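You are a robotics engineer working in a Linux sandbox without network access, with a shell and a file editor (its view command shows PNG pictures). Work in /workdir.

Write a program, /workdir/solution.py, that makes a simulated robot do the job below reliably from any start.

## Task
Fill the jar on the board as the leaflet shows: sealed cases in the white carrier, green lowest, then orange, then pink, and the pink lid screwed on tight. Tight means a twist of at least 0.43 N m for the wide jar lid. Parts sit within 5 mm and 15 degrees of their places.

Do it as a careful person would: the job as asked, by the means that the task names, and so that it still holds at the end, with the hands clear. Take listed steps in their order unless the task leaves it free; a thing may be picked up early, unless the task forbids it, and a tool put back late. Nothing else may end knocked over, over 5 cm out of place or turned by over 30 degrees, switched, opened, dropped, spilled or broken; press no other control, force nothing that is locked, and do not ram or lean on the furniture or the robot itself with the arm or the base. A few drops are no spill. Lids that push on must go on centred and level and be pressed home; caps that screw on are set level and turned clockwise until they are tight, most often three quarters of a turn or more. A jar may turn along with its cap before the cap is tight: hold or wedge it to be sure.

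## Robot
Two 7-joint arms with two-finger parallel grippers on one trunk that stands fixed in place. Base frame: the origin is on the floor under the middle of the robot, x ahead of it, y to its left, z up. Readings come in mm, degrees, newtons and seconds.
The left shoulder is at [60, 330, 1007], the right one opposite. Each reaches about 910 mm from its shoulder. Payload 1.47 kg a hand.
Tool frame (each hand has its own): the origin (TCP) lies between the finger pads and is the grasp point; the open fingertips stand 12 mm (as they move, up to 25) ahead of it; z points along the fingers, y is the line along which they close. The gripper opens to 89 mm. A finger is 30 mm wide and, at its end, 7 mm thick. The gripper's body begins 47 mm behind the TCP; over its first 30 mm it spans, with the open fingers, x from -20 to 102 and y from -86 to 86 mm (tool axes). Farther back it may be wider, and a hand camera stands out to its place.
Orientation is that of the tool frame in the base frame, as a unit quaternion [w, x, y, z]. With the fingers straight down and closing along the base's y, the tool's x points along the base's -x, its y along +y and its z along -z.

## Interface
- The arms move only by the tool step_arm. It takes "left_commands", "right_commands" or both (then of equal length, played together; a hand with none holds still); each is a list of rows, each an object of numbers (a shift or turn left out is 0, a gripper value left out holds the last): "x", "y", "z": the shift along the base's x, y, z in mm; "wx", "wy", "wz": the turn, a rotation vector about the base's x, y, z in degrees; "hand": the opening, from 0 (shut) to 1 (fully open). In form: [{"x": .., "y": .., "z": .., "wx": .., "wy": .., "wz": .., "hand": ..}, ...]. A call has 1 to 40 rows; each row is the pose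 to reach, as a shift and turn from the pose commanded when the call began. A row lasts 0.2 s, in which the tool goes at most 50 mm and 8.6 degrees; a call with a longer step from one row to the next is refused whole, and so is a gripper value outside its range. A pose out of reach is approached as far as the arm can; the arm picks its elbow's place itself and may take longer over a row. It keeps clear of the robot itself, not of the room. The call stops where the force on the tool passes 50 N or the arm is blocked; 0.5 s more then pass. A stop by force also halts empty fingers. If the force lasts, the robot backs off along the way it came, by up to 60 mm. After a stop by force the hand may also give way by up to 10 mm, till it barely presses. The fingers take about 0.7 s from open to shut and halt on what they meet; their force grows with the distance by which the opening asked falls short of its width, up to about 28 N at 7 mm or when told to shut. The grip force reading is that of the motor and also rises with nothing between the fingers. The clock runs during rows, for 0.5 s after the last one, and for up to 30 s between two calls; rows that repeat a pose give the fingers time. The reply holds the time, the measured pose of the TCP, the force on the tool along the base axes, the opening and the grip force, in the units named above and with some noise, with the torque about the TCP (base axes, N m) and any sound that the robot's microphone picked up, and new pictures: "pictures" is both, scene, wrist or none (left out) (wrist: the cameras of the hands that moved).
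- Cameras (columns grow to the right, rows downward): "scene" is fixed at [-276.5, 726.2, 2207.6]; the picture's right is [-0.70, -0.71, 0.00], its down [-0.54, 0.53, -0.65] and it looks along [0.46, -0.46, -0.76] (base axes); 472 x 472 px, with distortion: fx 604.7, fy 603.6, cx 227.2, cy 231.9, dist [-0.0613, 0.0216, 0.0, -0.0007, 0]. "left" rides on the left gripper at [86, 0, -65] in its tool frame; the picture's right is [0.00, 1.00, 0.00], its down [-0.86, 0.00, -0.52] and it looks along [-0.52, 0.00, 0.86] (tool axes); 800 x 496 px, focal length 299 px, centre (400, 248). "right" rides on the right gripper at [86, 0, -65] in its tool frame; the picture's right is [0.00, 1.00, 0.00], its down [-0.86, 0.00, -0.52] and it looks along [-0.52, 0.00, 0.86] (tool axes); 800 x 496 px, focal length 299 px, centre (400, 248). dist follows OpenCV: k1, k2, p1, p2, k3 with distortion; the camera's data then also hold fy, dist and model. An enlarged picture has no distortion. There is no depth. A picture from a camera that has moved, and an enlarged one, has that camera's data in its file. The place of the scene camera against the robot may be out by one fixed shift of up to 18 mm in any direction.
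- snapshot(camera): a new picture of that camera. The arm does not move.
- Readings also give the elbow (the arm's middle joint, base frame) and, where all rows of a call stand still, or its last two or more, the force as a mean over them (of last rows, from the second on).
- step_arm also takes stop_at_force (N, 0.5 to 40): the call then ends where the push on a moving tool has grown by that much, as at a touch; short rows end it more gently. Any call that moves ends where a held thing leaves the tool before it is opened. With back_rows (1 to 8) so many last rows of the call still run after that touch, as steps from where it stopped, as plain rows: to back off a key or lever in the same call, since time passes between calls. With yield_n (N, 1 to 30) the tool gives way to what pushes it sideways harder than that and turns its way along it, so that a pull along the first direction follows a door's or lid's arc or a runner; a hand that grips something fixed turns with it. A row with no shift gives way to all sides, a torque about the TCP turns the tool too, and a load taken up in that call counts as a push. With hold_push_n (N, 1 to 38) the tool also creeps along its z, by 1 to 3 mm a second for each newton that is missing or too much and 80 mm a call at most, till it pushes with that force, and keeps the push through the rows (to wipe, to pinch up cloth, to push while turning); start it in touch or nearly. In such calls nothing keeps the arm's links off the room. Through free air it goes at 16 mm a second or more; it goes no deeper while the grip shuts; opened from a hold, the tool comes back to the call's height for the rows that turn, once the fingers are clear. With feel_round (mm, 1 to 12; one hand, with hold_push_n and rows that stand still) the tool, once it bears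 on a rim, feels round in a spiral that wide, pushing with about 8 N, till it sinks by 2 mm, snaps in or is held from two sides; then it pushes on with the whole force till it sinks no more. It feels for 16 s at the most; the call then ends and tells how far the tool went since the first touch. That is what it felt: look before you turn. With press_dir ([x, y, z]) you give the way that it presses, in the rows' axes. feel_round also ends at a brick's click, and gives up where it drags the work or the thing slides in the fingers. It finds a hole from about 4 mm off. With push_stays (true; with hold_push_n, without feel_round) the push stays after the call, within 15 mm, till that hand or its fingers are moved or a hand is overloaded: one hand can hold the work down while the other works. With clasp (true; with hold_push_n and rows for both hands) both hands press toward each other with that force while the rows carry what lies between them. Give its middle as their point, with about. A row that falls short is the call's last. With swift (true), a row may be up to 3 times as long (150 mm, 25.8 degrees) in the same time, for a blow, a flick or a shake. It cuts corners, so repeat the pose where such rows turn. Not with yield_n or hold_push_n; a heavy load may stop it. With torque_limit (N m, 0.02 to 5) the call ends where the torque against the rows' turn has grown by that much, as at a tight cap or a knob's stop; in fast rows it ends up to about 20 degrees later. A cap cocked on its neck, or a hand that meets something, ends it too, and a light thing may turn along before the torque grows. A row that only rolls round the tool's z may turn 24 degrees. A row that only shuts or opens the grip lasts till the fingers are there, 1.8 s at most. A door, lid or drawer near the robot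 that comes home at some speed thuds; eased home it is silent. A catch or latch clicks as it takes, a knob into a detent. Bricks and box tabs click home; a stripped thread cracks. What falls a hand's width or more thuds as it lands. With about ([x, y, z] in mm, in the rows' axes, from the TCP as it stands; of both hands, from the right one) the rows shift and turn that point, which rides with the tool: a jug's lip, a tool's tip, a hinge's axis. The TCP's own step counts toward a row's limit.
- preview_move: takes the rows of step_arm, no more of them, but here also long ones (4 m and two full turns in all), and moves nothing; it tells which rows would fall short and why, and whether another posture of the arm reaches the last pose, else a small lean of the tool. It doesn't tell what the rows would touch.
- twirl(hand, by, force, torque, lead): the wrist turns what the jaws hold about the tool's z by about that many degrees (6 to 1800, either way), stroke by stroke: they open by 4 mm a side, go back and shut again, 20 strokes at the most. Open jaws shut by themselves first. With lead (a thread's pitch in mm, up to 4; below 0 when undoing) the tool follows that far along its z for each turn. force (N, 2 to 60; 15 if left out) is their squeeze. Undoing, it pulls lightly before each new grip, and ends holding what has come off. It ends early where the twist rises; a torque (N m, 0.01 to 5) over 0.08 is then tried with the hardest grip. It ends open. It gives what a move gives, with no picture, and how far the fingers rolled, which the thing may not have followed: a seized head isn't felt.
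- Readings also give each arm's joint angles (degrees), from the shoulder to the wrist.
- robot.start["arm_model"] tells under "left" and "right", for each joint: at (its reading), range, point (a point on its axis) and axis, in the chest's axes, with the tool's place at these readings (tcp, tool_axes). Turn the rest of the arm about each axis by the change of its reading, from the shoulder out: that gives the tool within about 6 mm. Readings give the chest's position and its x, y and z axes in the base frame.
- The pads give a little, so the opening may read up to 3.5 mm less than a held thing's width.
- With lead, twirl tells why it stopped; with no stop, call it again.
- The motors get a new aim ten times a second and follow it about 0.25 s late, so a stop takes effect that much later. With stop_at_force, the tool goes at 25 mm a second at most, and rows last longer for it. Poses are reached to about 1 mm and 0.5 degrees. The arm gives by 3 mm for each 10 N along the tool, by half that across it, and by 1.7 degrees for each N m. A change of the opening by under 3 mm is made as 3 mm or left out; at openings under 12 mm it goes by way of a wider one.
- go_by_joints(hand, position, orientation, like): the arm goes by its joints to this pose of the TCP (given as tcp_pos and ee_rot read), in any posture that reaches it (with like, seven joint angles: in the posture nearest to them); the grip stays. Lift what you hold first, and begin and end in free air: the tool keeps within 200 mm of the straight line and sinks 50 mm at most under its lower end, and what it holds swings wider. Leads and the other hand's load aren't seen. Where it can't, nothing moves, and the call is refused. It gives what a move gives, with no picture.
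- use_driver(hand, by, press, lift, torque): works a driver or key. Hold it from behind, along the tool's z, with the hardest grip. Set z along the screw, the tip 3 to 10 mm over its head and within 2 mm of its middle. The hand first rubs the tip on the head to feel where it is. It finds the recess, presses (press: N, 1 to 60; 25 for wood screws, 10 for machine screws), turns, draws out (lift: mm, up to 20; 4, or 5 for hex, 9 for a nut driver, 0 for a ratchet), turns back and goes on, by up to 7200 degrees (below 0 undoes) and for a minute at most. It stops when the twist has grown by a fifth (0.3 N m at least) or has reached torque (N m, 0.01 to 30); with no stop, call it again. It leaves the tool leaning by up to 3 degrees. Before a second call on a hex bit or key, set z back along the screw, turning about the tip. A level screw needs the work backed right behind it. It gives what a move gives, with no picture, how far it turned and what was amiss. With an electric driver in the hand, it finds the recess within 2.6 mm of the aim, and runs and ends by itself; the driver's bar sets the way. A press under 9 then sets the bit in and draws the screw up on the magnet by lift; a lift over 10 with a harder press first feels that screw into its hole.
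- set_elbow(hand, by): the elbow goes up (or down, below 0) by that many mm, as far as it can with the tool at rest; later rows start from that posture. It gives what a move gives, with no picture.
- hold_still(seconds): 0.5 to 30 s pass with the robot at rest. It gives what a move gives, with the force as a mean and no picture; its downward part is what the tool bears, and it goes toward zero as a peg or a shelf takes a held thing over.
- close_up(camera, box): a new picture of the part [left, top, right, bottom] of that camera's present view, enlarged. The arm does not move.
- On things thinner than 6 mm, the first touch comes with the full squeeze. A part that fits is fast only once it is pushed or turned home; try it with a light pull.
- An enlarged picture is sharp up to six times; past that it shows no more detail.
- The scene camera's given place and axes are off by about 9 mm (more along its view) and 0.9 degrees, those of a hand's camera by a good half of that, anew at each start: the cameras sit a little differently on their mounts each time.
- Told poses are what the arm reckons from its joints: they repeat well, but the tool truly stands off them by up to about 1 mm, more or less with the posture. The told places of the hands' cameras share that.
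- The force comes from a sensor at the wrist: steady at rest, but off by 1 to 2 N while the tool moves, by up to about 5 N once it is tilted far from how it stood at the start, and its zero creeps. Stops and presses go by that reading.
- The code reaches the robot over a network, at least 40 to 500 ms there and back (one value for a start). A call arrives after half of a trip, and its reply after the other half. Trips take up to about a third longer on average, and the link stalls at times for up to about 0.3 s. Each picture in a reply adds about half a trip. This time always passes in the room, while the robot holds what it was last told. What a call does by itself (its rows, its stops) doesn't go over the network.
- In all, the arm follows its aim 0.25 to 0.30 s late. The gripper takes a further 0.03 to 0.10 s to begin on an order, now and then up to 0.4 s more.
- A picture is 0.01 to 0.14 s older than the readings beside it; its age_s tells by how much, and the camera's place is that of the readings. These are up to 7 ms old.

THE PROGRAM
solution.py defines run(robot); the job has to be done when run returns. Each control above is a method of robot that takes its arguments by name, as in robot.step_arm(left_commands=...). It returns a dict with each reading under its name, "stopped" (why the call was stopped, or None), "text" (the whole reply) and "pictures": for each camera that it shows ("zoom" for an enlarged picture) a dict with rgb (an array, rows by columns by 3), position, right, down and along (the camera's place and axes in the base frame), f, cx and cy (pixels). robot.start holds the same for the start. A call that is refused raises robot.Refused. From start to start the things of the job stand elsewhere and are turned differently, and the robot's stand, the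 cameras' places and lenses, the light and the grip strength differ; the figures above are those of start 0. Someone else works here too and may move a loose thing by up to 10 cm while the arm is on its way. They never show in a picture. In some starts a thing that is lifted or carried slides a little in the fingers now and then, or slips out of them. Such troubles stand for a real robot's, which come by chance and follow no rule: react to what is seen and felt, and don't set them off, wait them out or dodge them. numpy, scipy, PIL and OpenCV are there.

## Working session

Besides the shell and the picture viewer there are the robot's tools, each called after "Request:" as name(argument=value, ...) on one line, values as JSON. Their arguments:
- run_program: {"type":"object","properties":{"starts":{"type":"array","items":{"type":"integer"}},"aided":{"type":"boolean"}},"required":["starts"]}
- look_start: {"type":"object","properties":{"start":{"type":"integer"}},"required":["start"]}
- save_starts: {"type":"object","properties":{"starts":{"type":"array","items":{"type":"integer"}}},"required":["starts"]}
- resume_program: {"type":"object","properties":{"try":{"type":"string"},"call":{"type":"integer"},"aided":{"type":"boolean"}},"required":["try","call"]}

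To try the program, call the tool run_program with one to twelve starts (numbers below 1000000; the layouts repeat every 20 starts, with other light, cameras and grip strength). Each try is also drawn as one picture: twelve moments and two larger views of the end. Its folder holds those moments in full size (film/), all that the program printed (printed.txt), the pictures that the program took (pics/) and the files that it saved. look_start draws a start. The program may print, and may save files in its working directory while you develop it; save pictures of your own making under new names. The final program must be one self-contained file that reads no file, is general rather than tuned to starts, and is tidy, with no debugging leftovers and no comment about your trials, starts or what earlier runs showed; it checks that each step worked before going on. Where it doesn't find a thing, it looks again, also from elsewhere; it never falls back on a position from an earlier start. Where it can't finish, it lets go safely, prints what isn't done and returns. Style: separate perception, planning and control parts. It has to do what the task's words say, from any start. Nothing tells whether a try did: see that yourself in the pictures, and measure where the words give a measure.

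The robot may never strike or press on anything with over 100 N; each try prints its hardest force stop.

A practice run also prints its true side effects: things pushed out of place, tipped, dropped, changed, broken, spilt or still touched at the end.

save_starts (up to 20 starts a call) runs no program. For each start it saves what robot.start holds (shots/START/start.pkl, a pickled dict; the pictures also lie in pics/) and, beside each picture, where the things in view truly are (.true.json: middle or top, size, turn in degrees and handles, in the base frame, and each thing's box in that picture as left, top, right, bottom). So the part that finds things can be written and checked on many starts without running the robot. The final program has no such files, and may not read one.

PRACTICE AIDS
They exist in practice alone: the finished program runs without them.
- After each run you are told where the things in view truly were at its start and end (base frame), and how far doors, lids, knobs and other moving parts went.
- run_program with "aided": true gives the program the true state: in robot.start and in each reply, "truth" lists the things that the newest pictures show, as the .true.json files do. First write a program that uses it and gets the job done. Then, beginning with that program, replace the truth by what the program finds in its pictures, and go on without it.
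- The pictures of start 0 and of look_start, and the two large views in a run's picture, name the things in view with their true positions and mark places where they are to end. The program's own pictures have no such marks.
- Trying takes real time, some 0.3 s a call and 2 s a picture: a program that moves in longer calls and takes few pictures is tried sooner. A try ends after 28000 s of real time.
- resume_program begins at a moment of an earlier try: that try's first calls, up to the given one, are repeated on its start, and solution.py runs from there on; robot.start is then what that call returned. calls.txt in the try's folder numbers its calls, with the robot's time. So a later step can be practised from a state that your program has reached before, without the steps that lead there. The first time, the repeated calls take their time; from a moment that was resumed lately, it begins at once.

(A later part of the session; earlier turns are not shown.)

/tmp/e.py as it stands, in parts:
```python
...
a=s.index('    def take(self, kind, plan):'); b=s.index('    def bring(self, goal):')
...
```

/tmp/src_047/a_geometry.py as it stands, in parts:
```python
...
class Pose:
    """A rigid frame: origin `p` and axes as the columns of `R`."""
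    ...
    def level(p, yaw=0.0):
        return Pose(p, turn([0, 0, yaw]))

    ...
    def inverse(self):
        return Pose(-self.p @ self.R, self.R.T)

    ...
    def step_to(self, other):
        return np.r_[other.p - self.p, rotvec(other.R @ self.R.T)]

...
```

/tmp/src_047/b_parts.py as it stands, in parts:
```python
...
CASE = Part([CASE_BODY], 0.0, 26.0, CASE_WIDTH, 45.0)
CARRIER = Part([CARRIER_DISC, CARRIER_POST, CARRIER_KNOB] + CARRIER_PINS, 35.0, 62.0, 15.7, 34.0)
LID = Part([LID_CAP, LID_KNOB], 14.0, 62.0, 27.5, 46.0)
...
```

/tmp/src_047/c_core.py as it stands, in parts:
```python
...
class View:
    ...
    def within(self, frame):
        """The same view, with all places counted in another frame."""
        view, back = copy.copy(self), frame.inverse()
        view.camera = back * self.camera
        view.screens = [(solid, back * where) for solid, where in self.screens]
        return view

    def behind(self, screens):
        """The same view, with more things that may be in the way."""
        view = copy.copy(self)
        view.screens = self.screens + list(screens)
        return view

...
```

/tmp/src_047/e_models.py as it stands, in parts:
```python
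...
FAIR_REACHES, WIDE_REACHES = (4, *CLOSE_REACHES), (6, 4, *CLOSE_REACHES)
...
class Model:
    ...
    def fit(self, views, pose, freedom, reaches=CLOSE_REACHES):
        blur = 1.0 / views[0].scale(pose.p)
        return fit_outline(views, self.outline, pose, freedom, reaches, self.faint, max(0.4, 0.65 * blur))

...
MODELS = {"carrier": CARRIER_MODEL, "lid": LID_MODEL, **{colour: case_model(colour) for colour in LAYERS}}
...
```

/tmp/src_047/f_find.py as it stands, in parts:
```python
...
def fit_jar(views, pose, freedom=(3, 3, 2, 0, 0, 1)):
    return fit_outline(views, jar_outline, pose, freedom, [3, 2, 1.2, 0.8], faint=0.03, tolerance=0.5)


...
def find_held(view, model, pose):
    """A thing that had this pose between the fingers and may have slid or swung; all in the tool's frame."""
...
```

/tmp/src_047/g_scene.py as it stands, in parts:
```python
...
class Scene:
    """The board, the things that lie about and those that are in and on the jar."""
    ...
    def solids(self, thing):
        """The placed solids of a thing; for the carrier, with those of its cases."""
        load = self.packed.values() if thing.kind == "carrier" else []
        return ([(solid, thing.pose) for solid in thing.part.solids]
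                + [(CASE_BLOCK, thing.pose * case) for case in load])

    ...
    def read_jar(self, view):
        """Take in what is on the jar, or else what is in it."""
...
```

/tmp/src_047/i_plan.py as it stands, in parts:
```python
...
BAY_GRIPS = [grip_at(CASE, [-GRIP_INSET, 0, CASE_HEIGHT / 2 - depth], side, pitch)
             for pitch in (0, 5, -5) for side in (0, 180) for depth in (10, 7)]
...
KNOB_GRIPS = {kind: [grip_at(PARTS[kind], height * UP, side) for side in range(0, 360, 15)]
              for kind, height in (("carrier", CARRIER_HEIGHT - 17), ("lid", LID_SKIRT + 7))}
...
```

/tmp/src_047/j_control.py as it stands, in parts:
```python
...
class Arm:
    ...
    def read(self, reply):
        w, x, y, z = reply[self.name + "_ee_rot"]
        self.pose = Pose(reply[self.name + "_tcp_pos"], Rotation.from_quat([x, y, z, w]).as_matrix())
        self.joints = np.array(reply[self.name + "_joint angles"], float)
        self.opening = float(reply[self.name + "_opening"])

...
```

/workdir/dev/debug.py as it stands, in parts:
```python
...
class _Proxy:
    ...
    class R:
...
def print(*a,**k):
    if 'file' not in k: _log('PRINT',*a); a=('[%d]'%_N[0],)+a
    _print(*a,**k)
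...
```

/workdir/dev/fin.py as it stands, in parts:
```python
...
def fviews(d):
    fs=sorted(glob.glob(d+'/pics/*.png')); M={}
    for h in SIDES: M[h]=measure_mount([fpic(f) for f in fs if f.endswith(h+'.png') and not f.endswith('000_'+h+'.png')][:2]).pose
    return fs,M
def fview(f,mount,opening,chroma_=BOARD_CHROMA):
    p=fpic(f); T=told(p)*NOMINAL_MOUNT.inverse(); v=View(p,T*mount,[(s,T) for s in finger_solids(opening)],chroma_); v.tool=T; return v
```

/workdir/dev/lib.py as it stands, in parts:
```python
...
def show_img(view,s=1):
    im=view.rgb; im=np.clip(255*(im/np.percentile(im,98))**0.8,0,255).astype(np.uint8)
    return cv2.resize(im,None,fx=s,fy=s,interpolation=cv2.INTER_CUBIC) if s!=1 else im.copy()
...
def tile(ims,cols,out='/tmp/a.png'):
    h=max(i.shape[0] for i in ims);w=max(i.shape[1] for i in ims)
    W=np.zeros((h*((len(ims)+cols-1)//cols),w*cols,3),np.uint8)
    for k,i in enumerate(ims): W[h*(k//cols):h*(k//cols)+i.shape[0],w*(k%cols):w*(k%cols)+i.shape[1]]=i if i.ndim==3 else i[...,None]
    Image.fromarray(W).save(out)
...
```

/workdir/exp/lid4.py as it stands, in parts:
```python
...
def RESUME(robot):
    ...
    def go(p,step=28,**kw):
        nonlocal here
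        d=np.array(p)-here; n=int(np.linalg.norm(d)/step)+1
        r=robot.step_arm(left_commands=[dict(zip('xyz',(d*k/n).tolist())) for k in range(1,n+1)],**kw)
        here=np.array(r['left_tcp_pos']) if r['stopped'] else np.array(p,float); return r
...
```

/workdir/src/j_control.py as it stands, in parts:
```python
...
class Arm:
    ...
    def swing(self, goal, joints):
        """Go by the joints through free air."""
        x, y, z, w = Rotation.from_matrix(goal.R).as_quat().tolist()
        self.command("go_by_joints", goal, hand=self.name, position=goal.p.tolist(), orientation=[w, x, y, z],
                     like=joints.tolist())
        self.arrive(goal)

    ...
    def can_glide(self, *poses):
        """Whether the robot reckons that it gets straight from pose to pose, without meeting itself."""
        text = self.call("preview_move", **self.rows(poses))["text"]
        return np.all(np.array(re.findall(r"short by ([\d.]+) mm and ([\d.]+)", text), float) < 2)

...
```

```bash
cd /workdir && cat src/i_plan.py | cut -c1-130 | sed -n 1,330p
```

```text
# =====================================================================================
# Planning: grips and moves
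# =====================================================================================

SIDES = {"left": 1, "right": -1}
STAND_OFF = 30.0      # from where the fingers go straight at a thing
HOVER = 165.0         # height of the TCP over the board in travel
HIGH_UP = 330.0       # and where the arm needs more room to swing
RELEASE = 76.0        # lowest height of the TCP over a bay: below it the fingers' links meet the jar's rim
GRIP_INSET = 4.0      # the fingers hold a case this far behind its middle, to pass the carrier's pins
PRESS_OPENING = 12.5  # of the fingers when their tips turn a case
DRAG_RADIUS = 92.0    # how far from the carrier's axis a stray case is drawn


def grip_at(part, tip, camera_side, pitch=0.0):
    """The tool in a part's frame: fingertips at `tip`, pitched about the line along which they close."""
    R = turn([0, 0, camera_side + 180]) @ DOWN @ turn([0, pitch, 0])
    return Pose(tip, R).backed(fingertip(part.width))


def overhang(part, grip):
    """How far a held part reaches beyond the TCP."""
    return grip.local(part.wires)[:, 2].max()


def upright(tool):
    """The tool at the same place, with its fingers straight down."""
    return Pose(tool.p, Pose(R=tool.R @ DOWN).levelled().R @ DOWN)


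def slant(tool):
    """The angle between the fingers and straight down."""
    return 180.0 - tool.tilt


# Grips with which a case can go into a bay, best first, and those that only serve to lay it better.
BAY_GRIPS = [grip_at(CASE, [-GRIP_INSET, 0, CASE_HEIGHT / 2 - depth], side, pitch)
             for pitch in (0, 5, -5) for side in (0, 180) for depth in (10, 7)]
CASE_GRIPS = [grip_at(CASE, [0, 0, 0], side, pitch).backed(back)
              for back in (1, 4, 7) for side in range(0, 360, 90) for pitch in range(-180, 180, 15)]
CASE_SIDEWAYS = [turn(90 * heading(side)) for side in range(0, 360, 90)]
CASE_LAYS = [np.eye(3), DOWN] + CASE_SIDEWAYS
KNOB_GRIPS = {kind: [grip_at(PARTS[kind], height * UP, side) for side in range(0, 360, 15)]
              for kind, height in (("carrier", CARRIER_HEIGHT - 17), ("lid", LID_SKIRT + 7))}
# Ways to pinch a case in a tight place: the turn that brings the pinched faces to y, and their flat stretch.
SIDE_FACE, BROAD_FACE = grid(span(10, 2), [0], span(6, 2)), grid(span(13, 2), [0], span(13, 2))
PINCHES = [(replace(CASE, width=width, opening=width + 4.5), turn(R), face)
           for width, R, face in ((CASE_WIDTH, (0, 0, 0), SIDE_FACE), (CASE_WIDTH, (0, 0, 90), SIDE_FACE),
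                                  (CASE_HEIGHT, (90, 0, 0), BROAD_FACE))]


@dataclass
class Move:
    """An arm takes a thing with a grip and brings it to a pose."""
    arm: str
    thing: Thing
    grip: Pose
    goal: Pose
    bay: int = None


@dataclass
class Stroke:
    """An arm comes down from a hover, sets its fingertips on a case at the start and pushes it to the end."""
    arm: str
    opening: float
    hover: Pose
    start: Pose
    end: Pose


@functools.lru_cache(maxsize=None)
def hand_wires(opening):
    fingers = [solid.wires() for solid in finger_solids(opening)]
    return np.concatenate(fingers + [solid.wires(10) for solid in HAND_BODY])


def pinches(case, obstacles, margin):
    """Grips on any part of a case with which the fingers miss the obstacle points, each with its merit."""
    shifts = span(22, 1.0)[:, None]
    for (part, flip, face), side, pitch in itertools.product(PINCHES, (0, 180), range(0, 360, 10)):
        R = turn([0, 0, side]) @ turn([0, pitch, 0])
        frame = case.pose * Pose(R=flip @ R)
        if slant(frame) > 60:
            continue
        x, y, z = frame.local(obstacles).T
        depth = np.full(len(shifts), 4.0 - fingertip(part.opening))
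        for low, high in (solid.bounds for solid in finger_solids(part.opening)[:2]):
            beside = (np.abs(y) > low[1] - margin) & (np.abs(y) < high[1] + margin)
            ahead = np.where(np.abs(x[beside] - shifts) < high[0] + margin, z[beside], np.inf)
            depth = np.minimum(depth, ahead.min(1, initial=np.inf) - high[2] - margin)
        x, _, z = (face @ R).T
        area = 4.0 * ((np.abs(x - shifts) < 14) & (z < depth[:, None] + fingertip(part.opening) - 1.5)).sum(1)
        best = np.argmax(np.minimum(area, 160) - np.abs(shifts[:, 0]))
        if area[best] >= 24:
            grip = Pose(flip @ R @ [shifts[best, 0], 0, depth[best]], flip @ R)
            yield min(area[best], 100) + 20 * margin - 0.5 * slant(frame), replace(case, part=part), grip


class Planner:
    def __init__(self, scene, chains):
        self.scene, self.chains = scene, chains
        self.failed = []  # (arm, pose of the tool) that could not be reached in spite of the plan
        self.columns = [(spindle([(65, -400), (65, 60)], 12), Pose(chain.shoulder)) for chain in chains.values()]

    def clear(self, tools, points, margin, but=None):
        """Whether points that ride with the tool keep clear of everything in all these poses."""
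        obstacles = [(solid, self.scene.board) for solid in [TABLE, BOARD_SLAB, JAR_BODY] + CHOCKS + FITTINGS]
        things = [thing for thing in self.scene.loose + [self.scene.lid] if thing and thing is not but]
        obstacles += self.columns + [pair for thing in things for pair in self.scene.solids(thing)]
        cloud = np.concatenate([tool.apply(points) for tool in tools])
        return not any(solid.holds(where.local(cloud), margin).any() for solid, where in obstacles)

    def travel_height(self, hang):
        """The height of the TCP at which what hangs this far below it passes over the jar."""
        return self.scene.board.p[2] + max(HOVER, JAR_HEIGHT + 18 + hang)

    def raised(self, arm, tool, hang=0.0, most_lean=14):
        """The tool at the height of travel, or None."""
        tool = tool.at_height(self.travel_height(hang))
        return self.chains[arm].leaned_in(tool, tool.backed(-hang).p, most_lean)

    def ways_up(self, arm, tool, hang):
        """Ways up to the height of travel: back along the fingers, straight up, or up and away from the robot."""
        height = self.travel_height(hang)
        step = min(STAND_OFF, height - tool.p[2] - 5)
        clears = [tool.backed(step), tool.shifted(step * UP), tool.shifted([step, 0, step])] if step > 0 else []
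        tops = [self.raised(arm, upright(clear) if slant(clear) > 8 else clear, hang) for clear in clears]
        return [(clear, top or clear.at_height(height)) for clear, top in zip(clears, tops)]

    def hover(self, arm, part, grip, pose, most_lean=14):
        """The upright tool over a part's pose, high enough to carry the part over the jar, or None."""
        tips = (pose * grip).backed(-fingertip(part.width))
        return self.raised(arm, upright(tips), overhang(part, grip), most_lean)

    def reaches(self, arm, tool, hover):
        """Whether the arm reaches both poses without unwinding its wrist between them."""
        if hover is None:
            return False
        low, high = self.chains[arm].solve(tool), self.chains[arm].solve(hover)
        return low is not None and abs(low[6] - high[6]) < 90

    @contextlib.contextmanager
    def trying(self, arm, tool):
        """If what is done within fails, this pose of the tool is shunned from then on."""
        try:
            yield
        except Exception:
            self.failed.append((arm, tool))
            raise

    def has_failed(self, arm, tool):
        return any(name == arm and tool.near(other, 30, 20) for name, other in self.failed)

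    def has_room(self, thing, tool, margin):
        """Whether the open fingers can go straight at a thing till the tool has this pose."""
        return self.clear(tool.backed(STAND_OFF).way_to(tool, 3), hand_wires(thing.part.opening), margin, but=thing)

    def can_take(self, arm, thing, grip, pose, margin=2.5):
        """Whether the arm can take the thing from this pose with this grip, or leave it there."""
        tool = pose * grip
        if slant(tool) > 62 or self.has_failed(arm, tool) or not self.has_room(thing, tool, margin):
            return False
        hover = self.hover(arm, thing.part, grip, pose)
        points = np.r_[hand_wires(thing.part.opening), grip.local(thing.part.wires)]
        return (self.reaches(arm, tool, hover)
                and self.clear([hover] + hover.way_to(tool.backed(STAND_OFF), 5)[:-1], points, margin, but=thing))

    def over_mouth(self, arm, part, grip, seat):
        """The tool when the part is just above the jar's rim, straight over its seat."""
        bottom = self.scene.board.p[2] + JAR_HEIGHT + 5
        above = seat.at_height(bottom - part.wires[:, 2].min())
        return self.chains[arm].leaned_in(above * grip, above.at_height(bottom).p, 6) or above * grip

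    def in_bay(self, grip, seat):
        """The tool when it lets a case go: at its seat, or as near as the jar's mouth allows."""
        tool = seat.shifted(0.7 * UP) * grip
        return tool.at_height(max(tool.p[2], self.scene.board.p[2] + RELEASE))

    def can_fill(self, arm, grip, seat):
        return self.reaches(arm, self.in_bay(grip, seat), self.hover(arm, CASE, grip, seat, 10))

    def suits_bay(self, grip):
        """Whether a case that is held like this can go in without the fingers meeting the carrier."""
        tip = grip.backed(-fingertip(CASE_WIDTH)).p
        return slant(grip) < 8 and abs(tip[0] + GRIP_INSET + 0.5) < 3 and tip[2] < CASE_HEIGHT / 2 - 3.5

    def packing(self, cases, poses, bays, arms, layer):
        """A move that takes one of the cases from its pose straight into one of the bays, or None."""
        fills = functools.lru_cache(None)(lambda arm, grip, bay: self.can_fill(arm, grip, self.scene.seat(layer, bay)))
        for grips, margin in ((BAY_GRIPS[:4], 5.0), (BAY_GRIPS, 2.5)):
            for arm, grip, (case, pose) in itertools.product(arms, grips, zip(cases, poses)):
                open_bays = [bay for bay in bays if fills(arm, grip, bay)]
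                if open_bays and self.can_take(arm, case, grip, pose, margin):
                    return Move(arm, case, grip, self.scene.seat(layer, open_bays[0]), open_bays[0])
        return None

    def free_spots(self, thing):
        """Places on the board with room round them for the thing, those in front of the jar first."""
        room = thing.part.footprint + 12
        spots = grid(np.arange(BOARD_X[0] + room, BOARD_X[1] - room, 20), span(BOARD_Y[1] - room - 10, 20), [0])
        disc = grid(span(room, 6), span(room, 6), [6])
        disc = disc[np.linalg.norm(disc[:, :2], axis=1) <= room]
        for spot in sorted(spots, key=lambda spot: np.linalg.norm(spot - [-140, 0, 0])):
            place = self.scene.board.apply(spot)
            if np.linalg.norm(spot) > JAR_RADIUS + 65 and self.clear([Pose(place)], disc, 3, but=thing):
                yield place

    def places(self, thing, turns, spots):
        """Poses in which the thing, turned by one of the turns, would lie on one of so many free spots."""
        for place in itertools.islice(self.free_spots(thing), spots):
            for R, yaw in itertools.product(turns, range(0, 360, 30)):
                height = -(thing.part.solids[0].corners @ R.T)[:, 2].min()
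                yield Pose(place + height * UP, turn([0, 0, yaw]) @ R)

    def rests(self, arm, thing, grip, turns, spots=4):
        """Those of the places in which the arm can leave the thing."""
        return (pose for pose in self.places(thing, turns, spots) if self.can_take(arm, thing, grip, pose))

    def laying(self, case, pose, turns, arms, good):
        """A move that takes a case from a pose and lays it, turned by one of the turns, in a good one; or None."""
        worst = {grip: max(slant(pose * grip), min(slant(Pose(R=R) * grip) for R in turns)) for grip in CASE_GRIPS}
        grips = sorted((grip for grip in CASE_GRIPS if worst[grip] < 62), key=lambda grip: round(worst[grip] / 10))
        moves = (Move(arm, case, grip, rest) for grip, arm in itertools.product(grips, arms)
                 if self.can_take(arm, case, grip, pose) for rest in self.rests(arm, case, grip, turns))
        return next((move for move in itertools.islice(moves, 40) if good(case, move.goal)), None)

    def case_move(self, cases, layer, arms):
        """A move that packs one of the cases or else lays one so that fewer moves are left to do it; or None."""
        bays = [bay for bay in BAYS if (layer, bay) not in self.scene.packed]

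        def packing(case, pose):
            return self.packing([case], [pose], bays, arms, layer)

        def righting(case, pose):
            if pose.tilt > 125:
                return self.laying(case, pose, CASE_SIDEWAYS, arms, righting)
            return self.laying(case, pose, [np.eye(3)], arms, packing)

        def moving(case, pose):
            return self.laying(case, pose, [max(CASE_LAYS, key=lambda R: R[2] @ pose.R[2])], arms, righting)

        if not any(self.can_fill(arm, grip, self.scene.seat(layer, bay))
                   for arm, grip, bay in itertools.product(arms, BAY_GRIPS, bays)):
            return None
        move = self.packing(cases, [case.pose for case in cases], bays, arms, layer)
        for way, case in itertools.product((righting, moving), cases):
            move = move or way(case, case.pose)
        return move

    def knob_grips(self, thing, arms):
        """Arms, grips on a thing's knob and leans allowed over the jar, the best first."""
        for most_lean, arm in itertools.product((0, 6), arms):
            homeward = unit((self.chains[arm].shoulder - thing.pose.p) * [1, 1, 0])
            for grip in sorted(KNOB_GRIPS[thing.kind], key=lambda grip: -(thing.pose * grip).R[:, 0] @ homeward):
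                yield arm, grip, most_lean

    def knob_move(self, thing, goals, arms):
        """A move that brings the loose carrier or lid to one of the goals at the jar, or None."""
        for arm, grip, most_lean in self.knob_grips(thing, arms):
            if self.can_take(arm, thing, grip, thing.pose, 4.0):
                for goal in sorted(goals, key=lambda goal: abs(wrap(goal.yaw - thing.pose.yaw))):
                    if self.reaches(arm, goal * grip, self.hover(arm, thing.part, grip, goal, most_lean)):
                        return Move(arm, thing, grip, goal)
        return None

    def holds(self, thing, arms):
        """Moves that take the carrier or the lid where it is at the jar, and leave it there."""
        for arm, grip, most_lean in self.knob_grips(thing, arms):
            tool, hover = thing.pose * grip, self.hover(arm, thing.part, grip, thing.pose, most_lean)
            if self.reaches(arm, tool, hover) and not self.has_failed(arm, tool):
                yield Move(arm, thing, grip, thing.pose)

    def lifting(self, focus, arms):
        """A move that stands the carrier on the board with room beside it toward a point of it, or None."""
        carrier, outward = self.scene.carrier, unit(focus * [1, 1, 0])
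        holds = list(itertools.islice(self.holds(carrier, arms), 12))

        def merit(rest):
            beside = rest.apply(DRAG_RADIUS * outward + 25 * UP)
            return (self.scene.off_board(beside) < -30, rest.R @ outward @ unit(rest.p - self.scene.board.p) > -0.1,
                    self.clear([Pose(beside)], CASE.wires, 14))

        rests = sorted(self.places(carrier, [np.eye(3)], 8), key=merit, reverse=True)
        for rest, move in itertools.product(rests, holds):
            if self.can_take(move.arm, carrier, move.grip, rest):
                return replace(move, goal=rest)
        return None

    def way_in(self, move):
        """The tool's poses on its way to a case on the carrier: over it, over the entry, at the entry, at the case."""
        tool, hover = move.thing.pose * move.grip, self.hover(move.arm, move.thing.part, move.grip, move.thing.pose)
        entry = tool.backed(3 * STAND_OFF)
        return hover and [hover, entry.at_height(max(entry.p[2], hover.p[2])), entry, tool]

    def can_unpack(self, move):
        """Whether the fingers get in to a case on the carrier, and out again with it."""
        way = self.way_in(move)
        if way is None or self.has_failed(move.arm, way[-1]):
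            return False
        tools = [pose for a, b in zip(way, way[1:]) for pose in a.way_to(b, 10)]
        return (all(self.reaches(move.arm, pose, way[0]) for pose in way[1:])
                and self.clear(tools, move.grip.local(CASE.wires), -3.0)
                and self.clear(tools[:-4], hand_wires(move.thing.part.opening), 1.0)
                and self.clear(tools[-4:], hand_wires(move.thing.part.opening), -0.5))

    def unpacking(self, case, carrier, arms):
        """A move that takes a case off the carrier, which stands on the board, and lays it down; or None."""
        floor = carrier.pose.apply(grid(span(90, 3), span(90, 3), [CARRIER_FLOOR]))
        points = np.concatenate([floor] + [at.apply(solid.wires(2.5)) for solid, at in self.scene.solids(carrier)])
        points = points[np.linalg.norm(points - case.pose.p, axis=1) < 65]
        options = [option for margin in (2.5, 1.5, 0.7, 0.0) for option in pinches(case, points, margin)]
        for (_, thing, grip), arm in itertools.product(sorted(options, key=lambda option: -option[0]), arms):
            if self.can_unpack(Move(arm, thing, grip, thing.pose)):
                turns = sorted(CASE_LAYS, key=lambda R: slant(Pose(R=R) * grip))[:2]
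                for rest in self.rests(arm, thing, grip, turns):
                    return Move(arm, thing, grip, rest)
        return None

    def stroke(self, arms, opening, ends, margin, but=None):
        """The first stroke between a pair of the fingertips' poses that one of the arms can make, or None."""
        for tips, arm in itertools.product(ends, arms):
            start, end = (tip.backed(fingertip(opening)) for tip in tips)
            if self.has_failed(arm, start) or not self.clear([start], hand_wires(opening), margin, but):
                continue
            hover = self.raised(arm, start, most_lean=0)
            if self.reaches(arm, start, hover) and self.reaches(arm, end, hover):
                tools = hover.way_to(start, 10) + start.way_to(end, 8) + end.backed(STAND_OFF).way_to(hover, 5)
                if self.clear(tools, hand_wires(opening), margin, but):
                    return Stroke(arm, opening, hover, start, end)
```

```bash
cd /workdir && cat > /tmp/t2.py <<'E'
exec(open('/workdir/dev/fin.py').read())
ps=lambda p:'%s yaw %.1f tilt %.1f'%(p.p,p.yaw,p.tilt)
d='runs/047_start738'; fs,M=fviews(d)
for n in (29,37,58,72,200,309,311,325,341):
    h='right' if n<40 else 'left'
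    v=fview(d+'/pics/%03d_zoom.png'%n,M[h],38 if n!=341 else 27)
    out='%d tool %s'%(n,ps(v.tool))
    if n in (37,309,325):
        sc=Scene(); sc.board=Pose([487,60,761]); sc.read_jar(v.behind([]))
        vv=v.behind(sc.solids(sc.carrier)) if sc.carrier else v
        for st in ([487,60,761],[485,59,761],[483,58,761]):
            f=fit_jar([vv],Pose(st),(3,3,1,0,0,1)); out+='\n     jar %.2f %s'%(f.support,ps(f.pose))
    if n in (29,341):
        part=CARRIER if n==29 else LID; g=KNOB_GRIPS['carrier' if n==29 else 'lid'][0]
        f=find_held(v.within(v.tool),MODELS['carrier' if n==29 else 'lid'],g.inverse())
        vv=v.behind([(s,v.tool*f.pose) for s in part.solids])
        for st in ([487,60,761],[485,59,761],[483,58,761]):
            f=fit_jar([vv],Pose(st),(3,3,1,0,0,1)); out+='\n     jar %.2f %s'%(f.support,ps(f.pose))
    print(out)
d='runs/047_start737'; fs,M=fviews(d)
for n in (218,244,270,295,320,346):
    v=fview(d+'/pics/%d_zoom.png'%n,M['left'],35)
    g=BAY_GRIPS[2]; f=find_held(v.within(v.tool),MODELS['orange'],g.inverse()); print(n,'%.2f'%f.support,g.inverse().step_to(f.pose))
E
python3 /tmp/t2.py; grep -n "def fit_jar" -A22 src/f_find.py; grep -n "def read_jar" -A22 src/g_scene.py; grep -n "FITTINGS\|^CHOCKS" -A3 src/b_parts.py; for r in 729 731 735 739; do tail -12 runs/047_start$r/calls.txt | tr '\n' ';' | sed 's/step_arm/sa/g;s/go_by_joints/go/g;s/preview_move/pv/g'; echo; done
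```

```text
29 tool [484.28  59.4  969.15] yaw 44.5 tilt 179.8
     jar 0.38 [485.06  58.89 760.91] yaw -0.3 tilt 0.0
     jar 0.38 [485.03  58.86 760.97] yaw -0.3 tilt 0.0
     jar 0.32 [483.36  57.25 760.96] yaw -0.1 tilt 0.0
37 tool [483.94  59.53 969.49] yaw 52.1 tilt 179.9
     jar 0.54 [484.84  58.69 760.23] yaw 0.1 tilt 0.0
     jar 0.54 [484.79  58.63 760.31] yaw 0.0 tilt 0.0
     jar 0.52 [484.34  58.   761.12] yaw -0.1 tilt 0.0
58 tool [461.22  58.15 923.29] yaw 104.4 tilt 179.9
72 tool [484.86  58.72 971.35] yaw 71.6 tilt 179.7
200 tool [342.49  57.26 822.49] yaw -178.7 tilt 179.8
309 tool [483.68  57.96 971.39] yaw -97.9 tilt 179.8
     jar 0.45 [487.21  59.1  760.81] yaw -0.2 tilt 0.0
     jar 0.44 [486.39  59.2  761.69] yaw -0.4 tilt 0.0
     jar 0.29 [483.12  59.44 761.19] yaw -0.0 tilt 0.0
311 tool [485.99  58.37 971.  ] yaw -156.3 tilt 179.7
325 tool [482.84  57.71 971.31] yaw 91.0 tilt 179.9
     jar 0.45 [487.12  59.   761.1 ] yaw -0.4 tilt 0.0
     jar 0.45 [486.87  59.02 761.39] yaw -0.4 tilt 0.0
     jar 0.28 [483.54  59.17 761.06] yaw -0.1 tilt 0.0
341 tool [482.81  58.05 923.92] yaw 167.8 tilt 179.9
     jar 0.36 [487.27  59.23 761.07] yaw -0.2 tilt 0.0
     jar 0.29 [484.88  58.69 761.02] yaw -0.3 tilt 0.0
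     jar 0.31 [483.09  58.72 761.1 ] yaw 0.3 tilt 0.0
218 0.65 [ 0.61  0.11 -2.26 -1.03 -1.59 -0.73]
244 0.60 [ 1.08  0.14 -2.3  -0.77 -3.63 -0.42]
270 0.68 [ 3.28  0.11 -5.49 -0.63  1.1  -0.53]
295 0.62 [ 1.16  0.13 -2.6  -1.22 -2.66 -0.45]
320 0.62 [ 1.15  0.13 -2.48 -1.03 -3.07 -0.52]
346 0.62 [ 0.83  0.13 -2.9  -1.06 -3.07 -0.4 ]
62:def fit_jar(views, pose, freedom=(3, 3, 2, 0, 0, 1)):
63-    return fit_outline(views, jar_outline, pose, freedom, [3, 2, 1.2, 0.8], faint=0.03, tolerance=0.5)
64-
65-
66-def chroma(view):
67-    return view.log @ TO_CHROMA.T.astype(np.float32) - view.board_chroma.astype(np.float32)
68-
69-
70-def board_chroma(view, board):
71-    """The colour of the bare board as this camera sees it."""
72-    points = board.apply(grid(np.arange(*BOARD_X, 6.0), np.arange(*BOARD_Y, 6.0), [0]))
73-    return np.median(sample(view.log, view.project(points[~hidden(view, points)])), axis=0) @ TO_CHROMA.T
74-
75-
76-def colour_mask(view, colour):
77-    u, v = np.moveaxis(cv2.GaussianBlur(chroma(view), (0, 0), 0.7), 2, 0)
78-    tint = u + 0.4 * v  # the same in warm and in cool light
79-    return {"green": tint < -0.5,
80-            "orange": (u > 0.27) & (v < 0.1 - 0.6 * u) & (u > -0.4 * v),
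81-            "pink": (tint > 0.5) & (v > 0.15),
82-            "lid": (tint > 0.13) & (tint < 0.45) & (v > 0.1 + 0.3 * u)}[colour]
83-
84-
208:    def read_jar(self, view):
209-        """Take in what is on the jar, or else what is in it."""
210-        carrier = find_carrier_in_jar(view.within(self.board), self.model("carrier"), self.carrier_yaw - self.board.yaw)
211-        if self.full():
212-            lid = find_lid_on_jar(view.within(self.board))
213-            self.lid = Thing("lid", self.board * lid.pose) if lid.support > max(LIKELY, carrier.support) else None
214-        if self.lid is None:
215-            self.carrier = Thing("carrier", self.board * carrier.pose) if carrier.support > LIKELY else None
216-            if self.carrier:
217-                self.read_bays(view, self.carrier)
8:CHOCKS = [Solid(Pose.level([0, 0, 0], angle).apply(grid((57, 67), (-17.5, 17.5), (0, 7))))
9-          for angle in (45, 135, 225, 315)]
10-BOARD_SLAB = box(BOARD_X, BOARD_Y, (-BOARD_THICKNESS, 0))
11-TABLE = box((-600, 600), (-900, 900), (-100, -BOARD_THICKNESS))
--
13:FITTINGS = [Solid(np.r_[grid((85, 300), (-550, -122), [-11]), grid((182, 300), (-550, -122), [257])]),
14-            spindle([(46, -11), (46, 122)], 16, (168, -58, 0)),
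15-            box((88, 215), (268, 445), (-11, 12)),
16-            box((-600, 600), (-900, -540), (-11, 900))]
284 458.5 s go;285 458.6 s close_up;286 459.8 s sa;287 461.3 s sa;288 462.3 s sa;289 462.3 s close_up;290 480.1 s twirl;291 481.1 s sa;292 481.2 s close_up;293 481.4 s pv;294 482.4 s sa;295 484.4 s go;
337 578.3 s go;338 578.5 s close_up;339 579.7 s sa;340 581.5 s sa;341 582.6 s sa;342 582.7 s close_up;343 618.3 s twirl;344 619.4 s sa;345 619.5 s close_up;346 619.8 s pv;347 620.8 s sa;348 625.5 s go;
293 516.3 s go;294 516.4 s close_up;295 517.5 s sa;296 519.2 s sa;297 520.2 s sa;298 520.2 s close_up;299 537.4 s twirl;300 538.4 s sa;301 538.5 s close_up;302 538.7 s pv;303 539.7 s sa;304 544.3 s go;
256 413.4 s go;257 413.5 s close_up;258 414.9 s sa;259 416.6 s sa;260 417.6 s sa;261 417.7 s close_up;262 436.0 s twirl;263 437.1 s sa;264 437.2 s close_up;265 437.5 s pv;266 438.6 s sa;267 444.4 s go;
```

```bash
cd /workdir && cat > /tmp/t3.py <<'E'
exec(open('/workdir/dev/fin.py').read())
ps=lambda p:'%s yaw %.1f tilt %.1f'%(p.p,p.yaw,p.tilt)
d='runs/047_start737'; fs,M=fviews(d)
for n,c in ((105,'green'),(126,'green'),(154,'green'),(193,'green'),(218,'orange'),(270,'orange')):
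    v=fview(d+'/pics/%d_zoom.png'%n,M['left'],35)
    for i,g in enumerate(BAY_GRIPS[:4]):
        f=find_held(v.within(v.tool),MODELS[c],g.inverse()); print(n,i,'%.2f'%f.support,ps(f.pose),g.inverse().p)
ims=[]
for n in (207,233,259):
    v=fview(d+'/pics/%d_zoom.png'%n,M['left'],CASE.opening)
    for dz in (0,4):
        f=MODELS['orange'].fit([v],Pose.level([v.tool.p[0]+4*v.tool.R[0,0],v.tool.p[1]+4*v.tool.R[1,0],770+dz],v.tool.yaw),(3,3,3,6,6,5),WIDE_REACHES); print(n,'%.2f'%f.support,ps(f.pose),'tool',ps(v.tool))
tile([show_img(fview(d+'/pics/%d_zoom.png'%n,M['left'],35)) for n in (218,270)],2,'/tmp/a.png')
E
python3 /tmp/t3.py; grep -n "WEIGHT" src/b_parts.py; grep -n "^def hidden" -A10 src/*.py; grep -n "^class Model" -A42 src/e_models.py; grep -n "_REACHES =" src/*.py; grep -n "fit_jar" src/*.py;  grep -n "^def fit_outline" -A45 src/c_core.py; nproc
```

```text
105 0 0.81 [ 6.53  0.06 23.59] yaw 162.5 tilt 179.3 [ 4.   -0.   23.49]
105 1 0.80 [ 6.31  0.05 23.84] yaw 171.3 tilt 179.2 [ 4.   -0.   26.49]
105 2 0.46 [-3.63  0.02 24.02] yaw 176.5 tilt 179.9 [-4.    0.   23.49]
105 3 0.46 [-3.91  0.08 24.3 ] yaw -18.0 tilt 179.3 [-4.    0.   26.49]
126 0 0.75 [ 6.28 -0.03 19.13] yaw 97.2 tilt 179.6 [ 4.   -0.   23.49]
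126 1 0.65 [ 3.13 -0.08 23.58] yaw -176.2 tilt 178.8 [ 4.   -0.   26.49]
126 2 0.54 [-10.51  -0.03  27.28] yaw 20.6 tilt 179.3 [-4.    0.   23.49]
126 3 0.52 [-10.83  -0.04  27.62] yaw 11.1 tilt 178.9 [-4.    0.   26.49]
154 0 0.75 [ 6.75 -0.01 18.93] yaw 87.3 tilt 179.6 [ 4.   -0.   23.49]
154 1 0.74 [ 5.89 -0.08 19.86] yaw 147.6 tilt 179.4 [ 4.   -0.   26.49]
154 2 0.50 [-9.29 -0.13 26.12] yaw -14.3 tilt 178.7 [-4.    0.   23.49]
154 3 0.44 [-5.04  0.04 20.73] yaw 48.3 tilt 179.6 [-4.    0.   26.49]
193 0 0.52 [-2.12 -0.02 19.76] yaw 158.5 tilt 179.7 [ 4.   -0.   23.49]
193 1 0.50 [-3.56  0.   21.79] yaw 177.4 tilt 179.3 [ 4.   -0.   26.49]
193 2 0.67 [-4.46 -0.11 22.97] yaw 16.7 tilt 179.5 [-4.    0.   23.49]
193 3 0.62 [-5.91 -0.12 25.01] yaw 8.4 tilt 179.0 [-4.    0.   26.49]
218 0 0.48 [-1.99  0.21 19.76] yaw -157.2 tilt 177.7 [ 4.   -0.   23.49]
218 1 0.46 [-3.43  0.24 21.4 ] yaw 151.0 tilt 178.6 [ 4.   -0.   26.49]
218 2 0.65 [-3.39  0.11 21.23] yaw -66.2 tilt 178.1 [-4.    0.   23.49]
218 3 0.69 [-2.38  0.15 20.13] yaw 106.0 tilt 179.0 [-4.    0.   26.49]
270 0 0.44 [-1.45  0.11 18.87] yaw -149.7 tilt 178.7 [ 4.   -0.   23.49]
270 1 0.42 [-2.69 -0.1  20.44] yaw 8.2 tilt 179.6 [ 4.   -0.   26.49]
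270 2 0.68 [-0.72  0.11 18.  ] yaw 59.9 tilt 178.7 [-4.    0.   23.49]
270 3 0.62 [-2.52  0.1  19.97] yaw -44.5 tilt 177.4 [-4.    0.   26.49]
207 0.24 [436.59 204.3  771.65] yaw 102.4 tilt 2.1 tool [438.44 202.22 816.03] yaw 100.9 tilt 179.9
207 0.25 [435.91 205.54 774.55] yaw 103.2 tilt 2.3 tool [438.44 202.22 816.03] yaw 100.9 tilt 179.9
233 0.22 [344.06  61.   770.9 ] yaw -107.0 tilt 1.7 tool [346.54  61.33 815.29] yaw -107.4 tilt 179.8
233 0.25 [342.16  60.43 774.13] yaw -105.1 tilt 0.9 tool [346.54  61.33 815.29] yaw -107.4 tilt 179.8
259 0.17 [345.62  59.94 770.16] yaw -133.4 tilt 2.6 tool [348.52  60.34 814.6 ] yaw -133.9 tilt 179.8
259 0.20 [343.91  60.15 775.13] yaw -133.7 tilt 2.1 tool [348.52  60.34 814.6 ] yaw -133.9 tilt 179.8
38:CASE_WEIGHT, CARRIER_WEIGHT, JAR_WEIGHT = 0.08, 0.35, 1.0  # N
src/f_find.py:19:def hidden(view, points):
src/f_find.py-20-    """Which points lie outside the picture or behind the hand."""
src/f_find.py-21-    pixels = view.project(points)
src/f_find.py-22-    return ~view.shows(pixels) | (sample(shadow(view, view.screens, 2), pixels) > 0)
src/f_find.py-23-
src/f_find.py-24-
src/f_find.py-25-def sweep(views, outline, z, xs, ys):
src/f_find.py-26-    """How well a flat outline at height z matches the pictures at each place of a grid."""
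src/f_find.py-27-    step = xs[1] - xs[0]
src/f_find.py-28-    cells = np.round(outline.points[:, :2] / step).astype(int)
src/f_find.py-29-    pad = np.abs(cells).max(0)
43:class Model:
44-    """The look of a part: (solid, spacing, contrast) bodies and (outline, facing) marks on them."""
45-    bodies: list
46-    marks: list = field(default_factory=list)
47-    faint: float = 0.04
48-    load: list = field(default_factory=list)  # poses of the cases that it carries
49-
50-    def fit(self, views, pose, freedom, reaches=CLOSE_REACHES):
51-        blur = 1.0 / views[0].scale(pose.p)
52-        return fit_outline(views, self.outline, pose, freedom, reaches, self.faint, max(0.4, 0.65 * blur))
53-
54-    def outline(self, view, pose):
55-        """The edges that the view should show."""
56-        eye = pose.local(view.camera.p)
57-        pieces = [silhouette(solid, view, pose, spacing, contrast) for solid, spacing, contrast in self.bodies]
58-        pieces += [mark[(unit(eye - mark.points) * facing).sum(1) > 0.25] for mark, facing in self.marks]
59-        outline = joined(pieces)
60-        if len(self.bodies) > 1:
61-            for solid, _, _ in self.bodies:
62-                outline = outline[~solid.hides(outline.points, eye, -0.3)]
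63-        return outline[view.behind((CASE_BLOCK, pose * case) for case in self.load).sees(pose.apply(outline.points))]
64-
65-
66-SEAL_TOP = np.array([[5.9, -5.1, 9.1], [15.5, -5.1, 9.1], [15.5, 5.1, 9.1], [5.9, 5.1, 9.1]])
67-SEAL_SIDE = np.array([[17.2, -5.1, -5.8], [17.2, -5.1, 6.7], [17.2, 5.1, 6.7], [17.2, 5.1, -5.8]])
68-
69-
70-def case_model(colour):
71-    off_seal = unit(-away_from(colour) - 0.6 * BRIGHTER)
72-    return Model([(CASE_BODY, 2.0, away_from(colour))],
73-                 [(polygon(SEAL_TOP, 5, off_seal), UP), (polygon(SEAL_SIDE, 3, off_seal), heading(0))], faint=0.06)
74-
75-
76-OFF_WHITE = unit(away_from("white") - 0.35 * BRIGHTER)
77-CARRIER_MODEL = Model(
78-    [(CARRIER_DISC, 5.0, OFF_WHITE), (CARRIER_POST, 4.0, ANY), (CARRIER_KNOB, 2.0, ANY)]
79-    + [(pin, 4.0, OFF_WHITE) for pin in CARRIER_PINS],
80-    [(polygon(CARRIER_POST.corners[3:], 5), UP)], faint=0.025)
81-LID_MODEL = Model([(LID_CAP, 4.0, away_from("lid"))])
82-MODELS = {"carrier": CARRIER_MODEL, "lid": LID_MODEL, **{colour: case_model(colour) for colour in LAYERS}}
83-
84-BOARD_EDGES = polygon([[BOARD_X[i], BOARD_Y[j], 0] for i, j in ((0, 0), (1, 0), (1, 1), (0, 1))], 24,
85-                      unit([0.4, 0.4, -0.8]))
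src/e_models.py:38:CLOSE_REACHES = (2.5, 1.8, 1.2, 0.8)
src/e_models.py:39:FAIR_REACHES, WIDE_REACHES = (4, *CLOSE_REACHES), (6, 4, *CLOSE_REACHES)
src/f_find.py:62:def fit_jar(views, pose, freedom=(3, 3, 2, 0, 0, 1)):
src/k_job.py:133:        fit = fit_jar(close, fit_jar(wide, self.scene.board, (5, 5, 5, 0, 0, 1)).pose)
src/k_job.py:168:        fit = fit_jar([view], self.scene.board, (3, 3, 1, 0, 0, 1))
151:def fit_outline(views, outline_of, pose, freedom, reaches, faint=0.08, tolerance=0.4):
152-    """Move a pose till the thing's outline lies on the edges of the pictures.
153-
154-    outline_of(view, pose) gives the outline that a view should show. `freedom` holds the spread
155-    allowed for the shift and the turn about the first pose, `reaches` how far (mm) edges are sought
156-    in each round, and `faint` the strength below which an edge counts less.
157-    """
158-    first, support = pose, 0.0
159-    stiffness = np.r_[1 / np.maximum(np.array(freedom, float), 1e-3), 1 / 0.15] ** 2
160-    for reach in reaches:
161-        rows, misses, weights = [], [], []
162-        for view in views:
163-            outline = outline_of(view, pose)
164-            pixels, normals = project_outline(view, pose, outline)
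165-            seen = view.shows(pixels, 3)
166-            if not seen.any():
167-                continue
168-            outline, pixels, normals = outline[seen], pixels[seen], normals[seen]
169-            scale = view.scale(pose.apply(outline.points.mean(0)))
170-            offsets, strength = find_edges(view, pixels, normals, outline.contrast,
171-                                           max(reach * scale, 1.5), max(0.6 * scale, 1.0))
172-            columns = [((view.project(pose.stepped(step).apply(outline.points)) - pixels) * normals).sum(1)
173-                       for step in 0.01 * np.eye(6)]
174-            # The last column lets the whole outline swell a little, as blur makes it do.
175-            rows.append(np.c_[np.array(columns).T / (0.01 * scale), np.ones(len(pixels))])
176-            misses.append(offsets / scale)
177-            weights.append(strength ** 2 / (strength ** 2 + faint ** 2))
178-        if not rows:
179-            return Fit(pose, 0.0)
180-        rows, misses, weights = map(np.concatenate, (rows, misses, weights))
181-        strayed, step = np.r_[first.step_to(pose), 0], np.zeros(7)
182-        for width in (reach, reach / 2, reach / 3, reach / 4, reach / 4):
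183-            width = max(width, tolerance / 2)
184-            w = weights / (1 + ((misses - rows @ step) / width) ** 2) ** 2 / (2 * width) ** 2
185-            step = np.linalg.solve(rows.T @ (rows * w[:, None]) + np.diag(stiffness),
186-                                   rows.T @ (w * misses) - stiffness * strayed)
187-        pose = pose.stepped(step)
188-        support = float(np.mean(weights * np.exp(-0.5 * ((misses - rows @ step) / tolerance) ** 2)))
189-    return Fit(pose, support)
2
```

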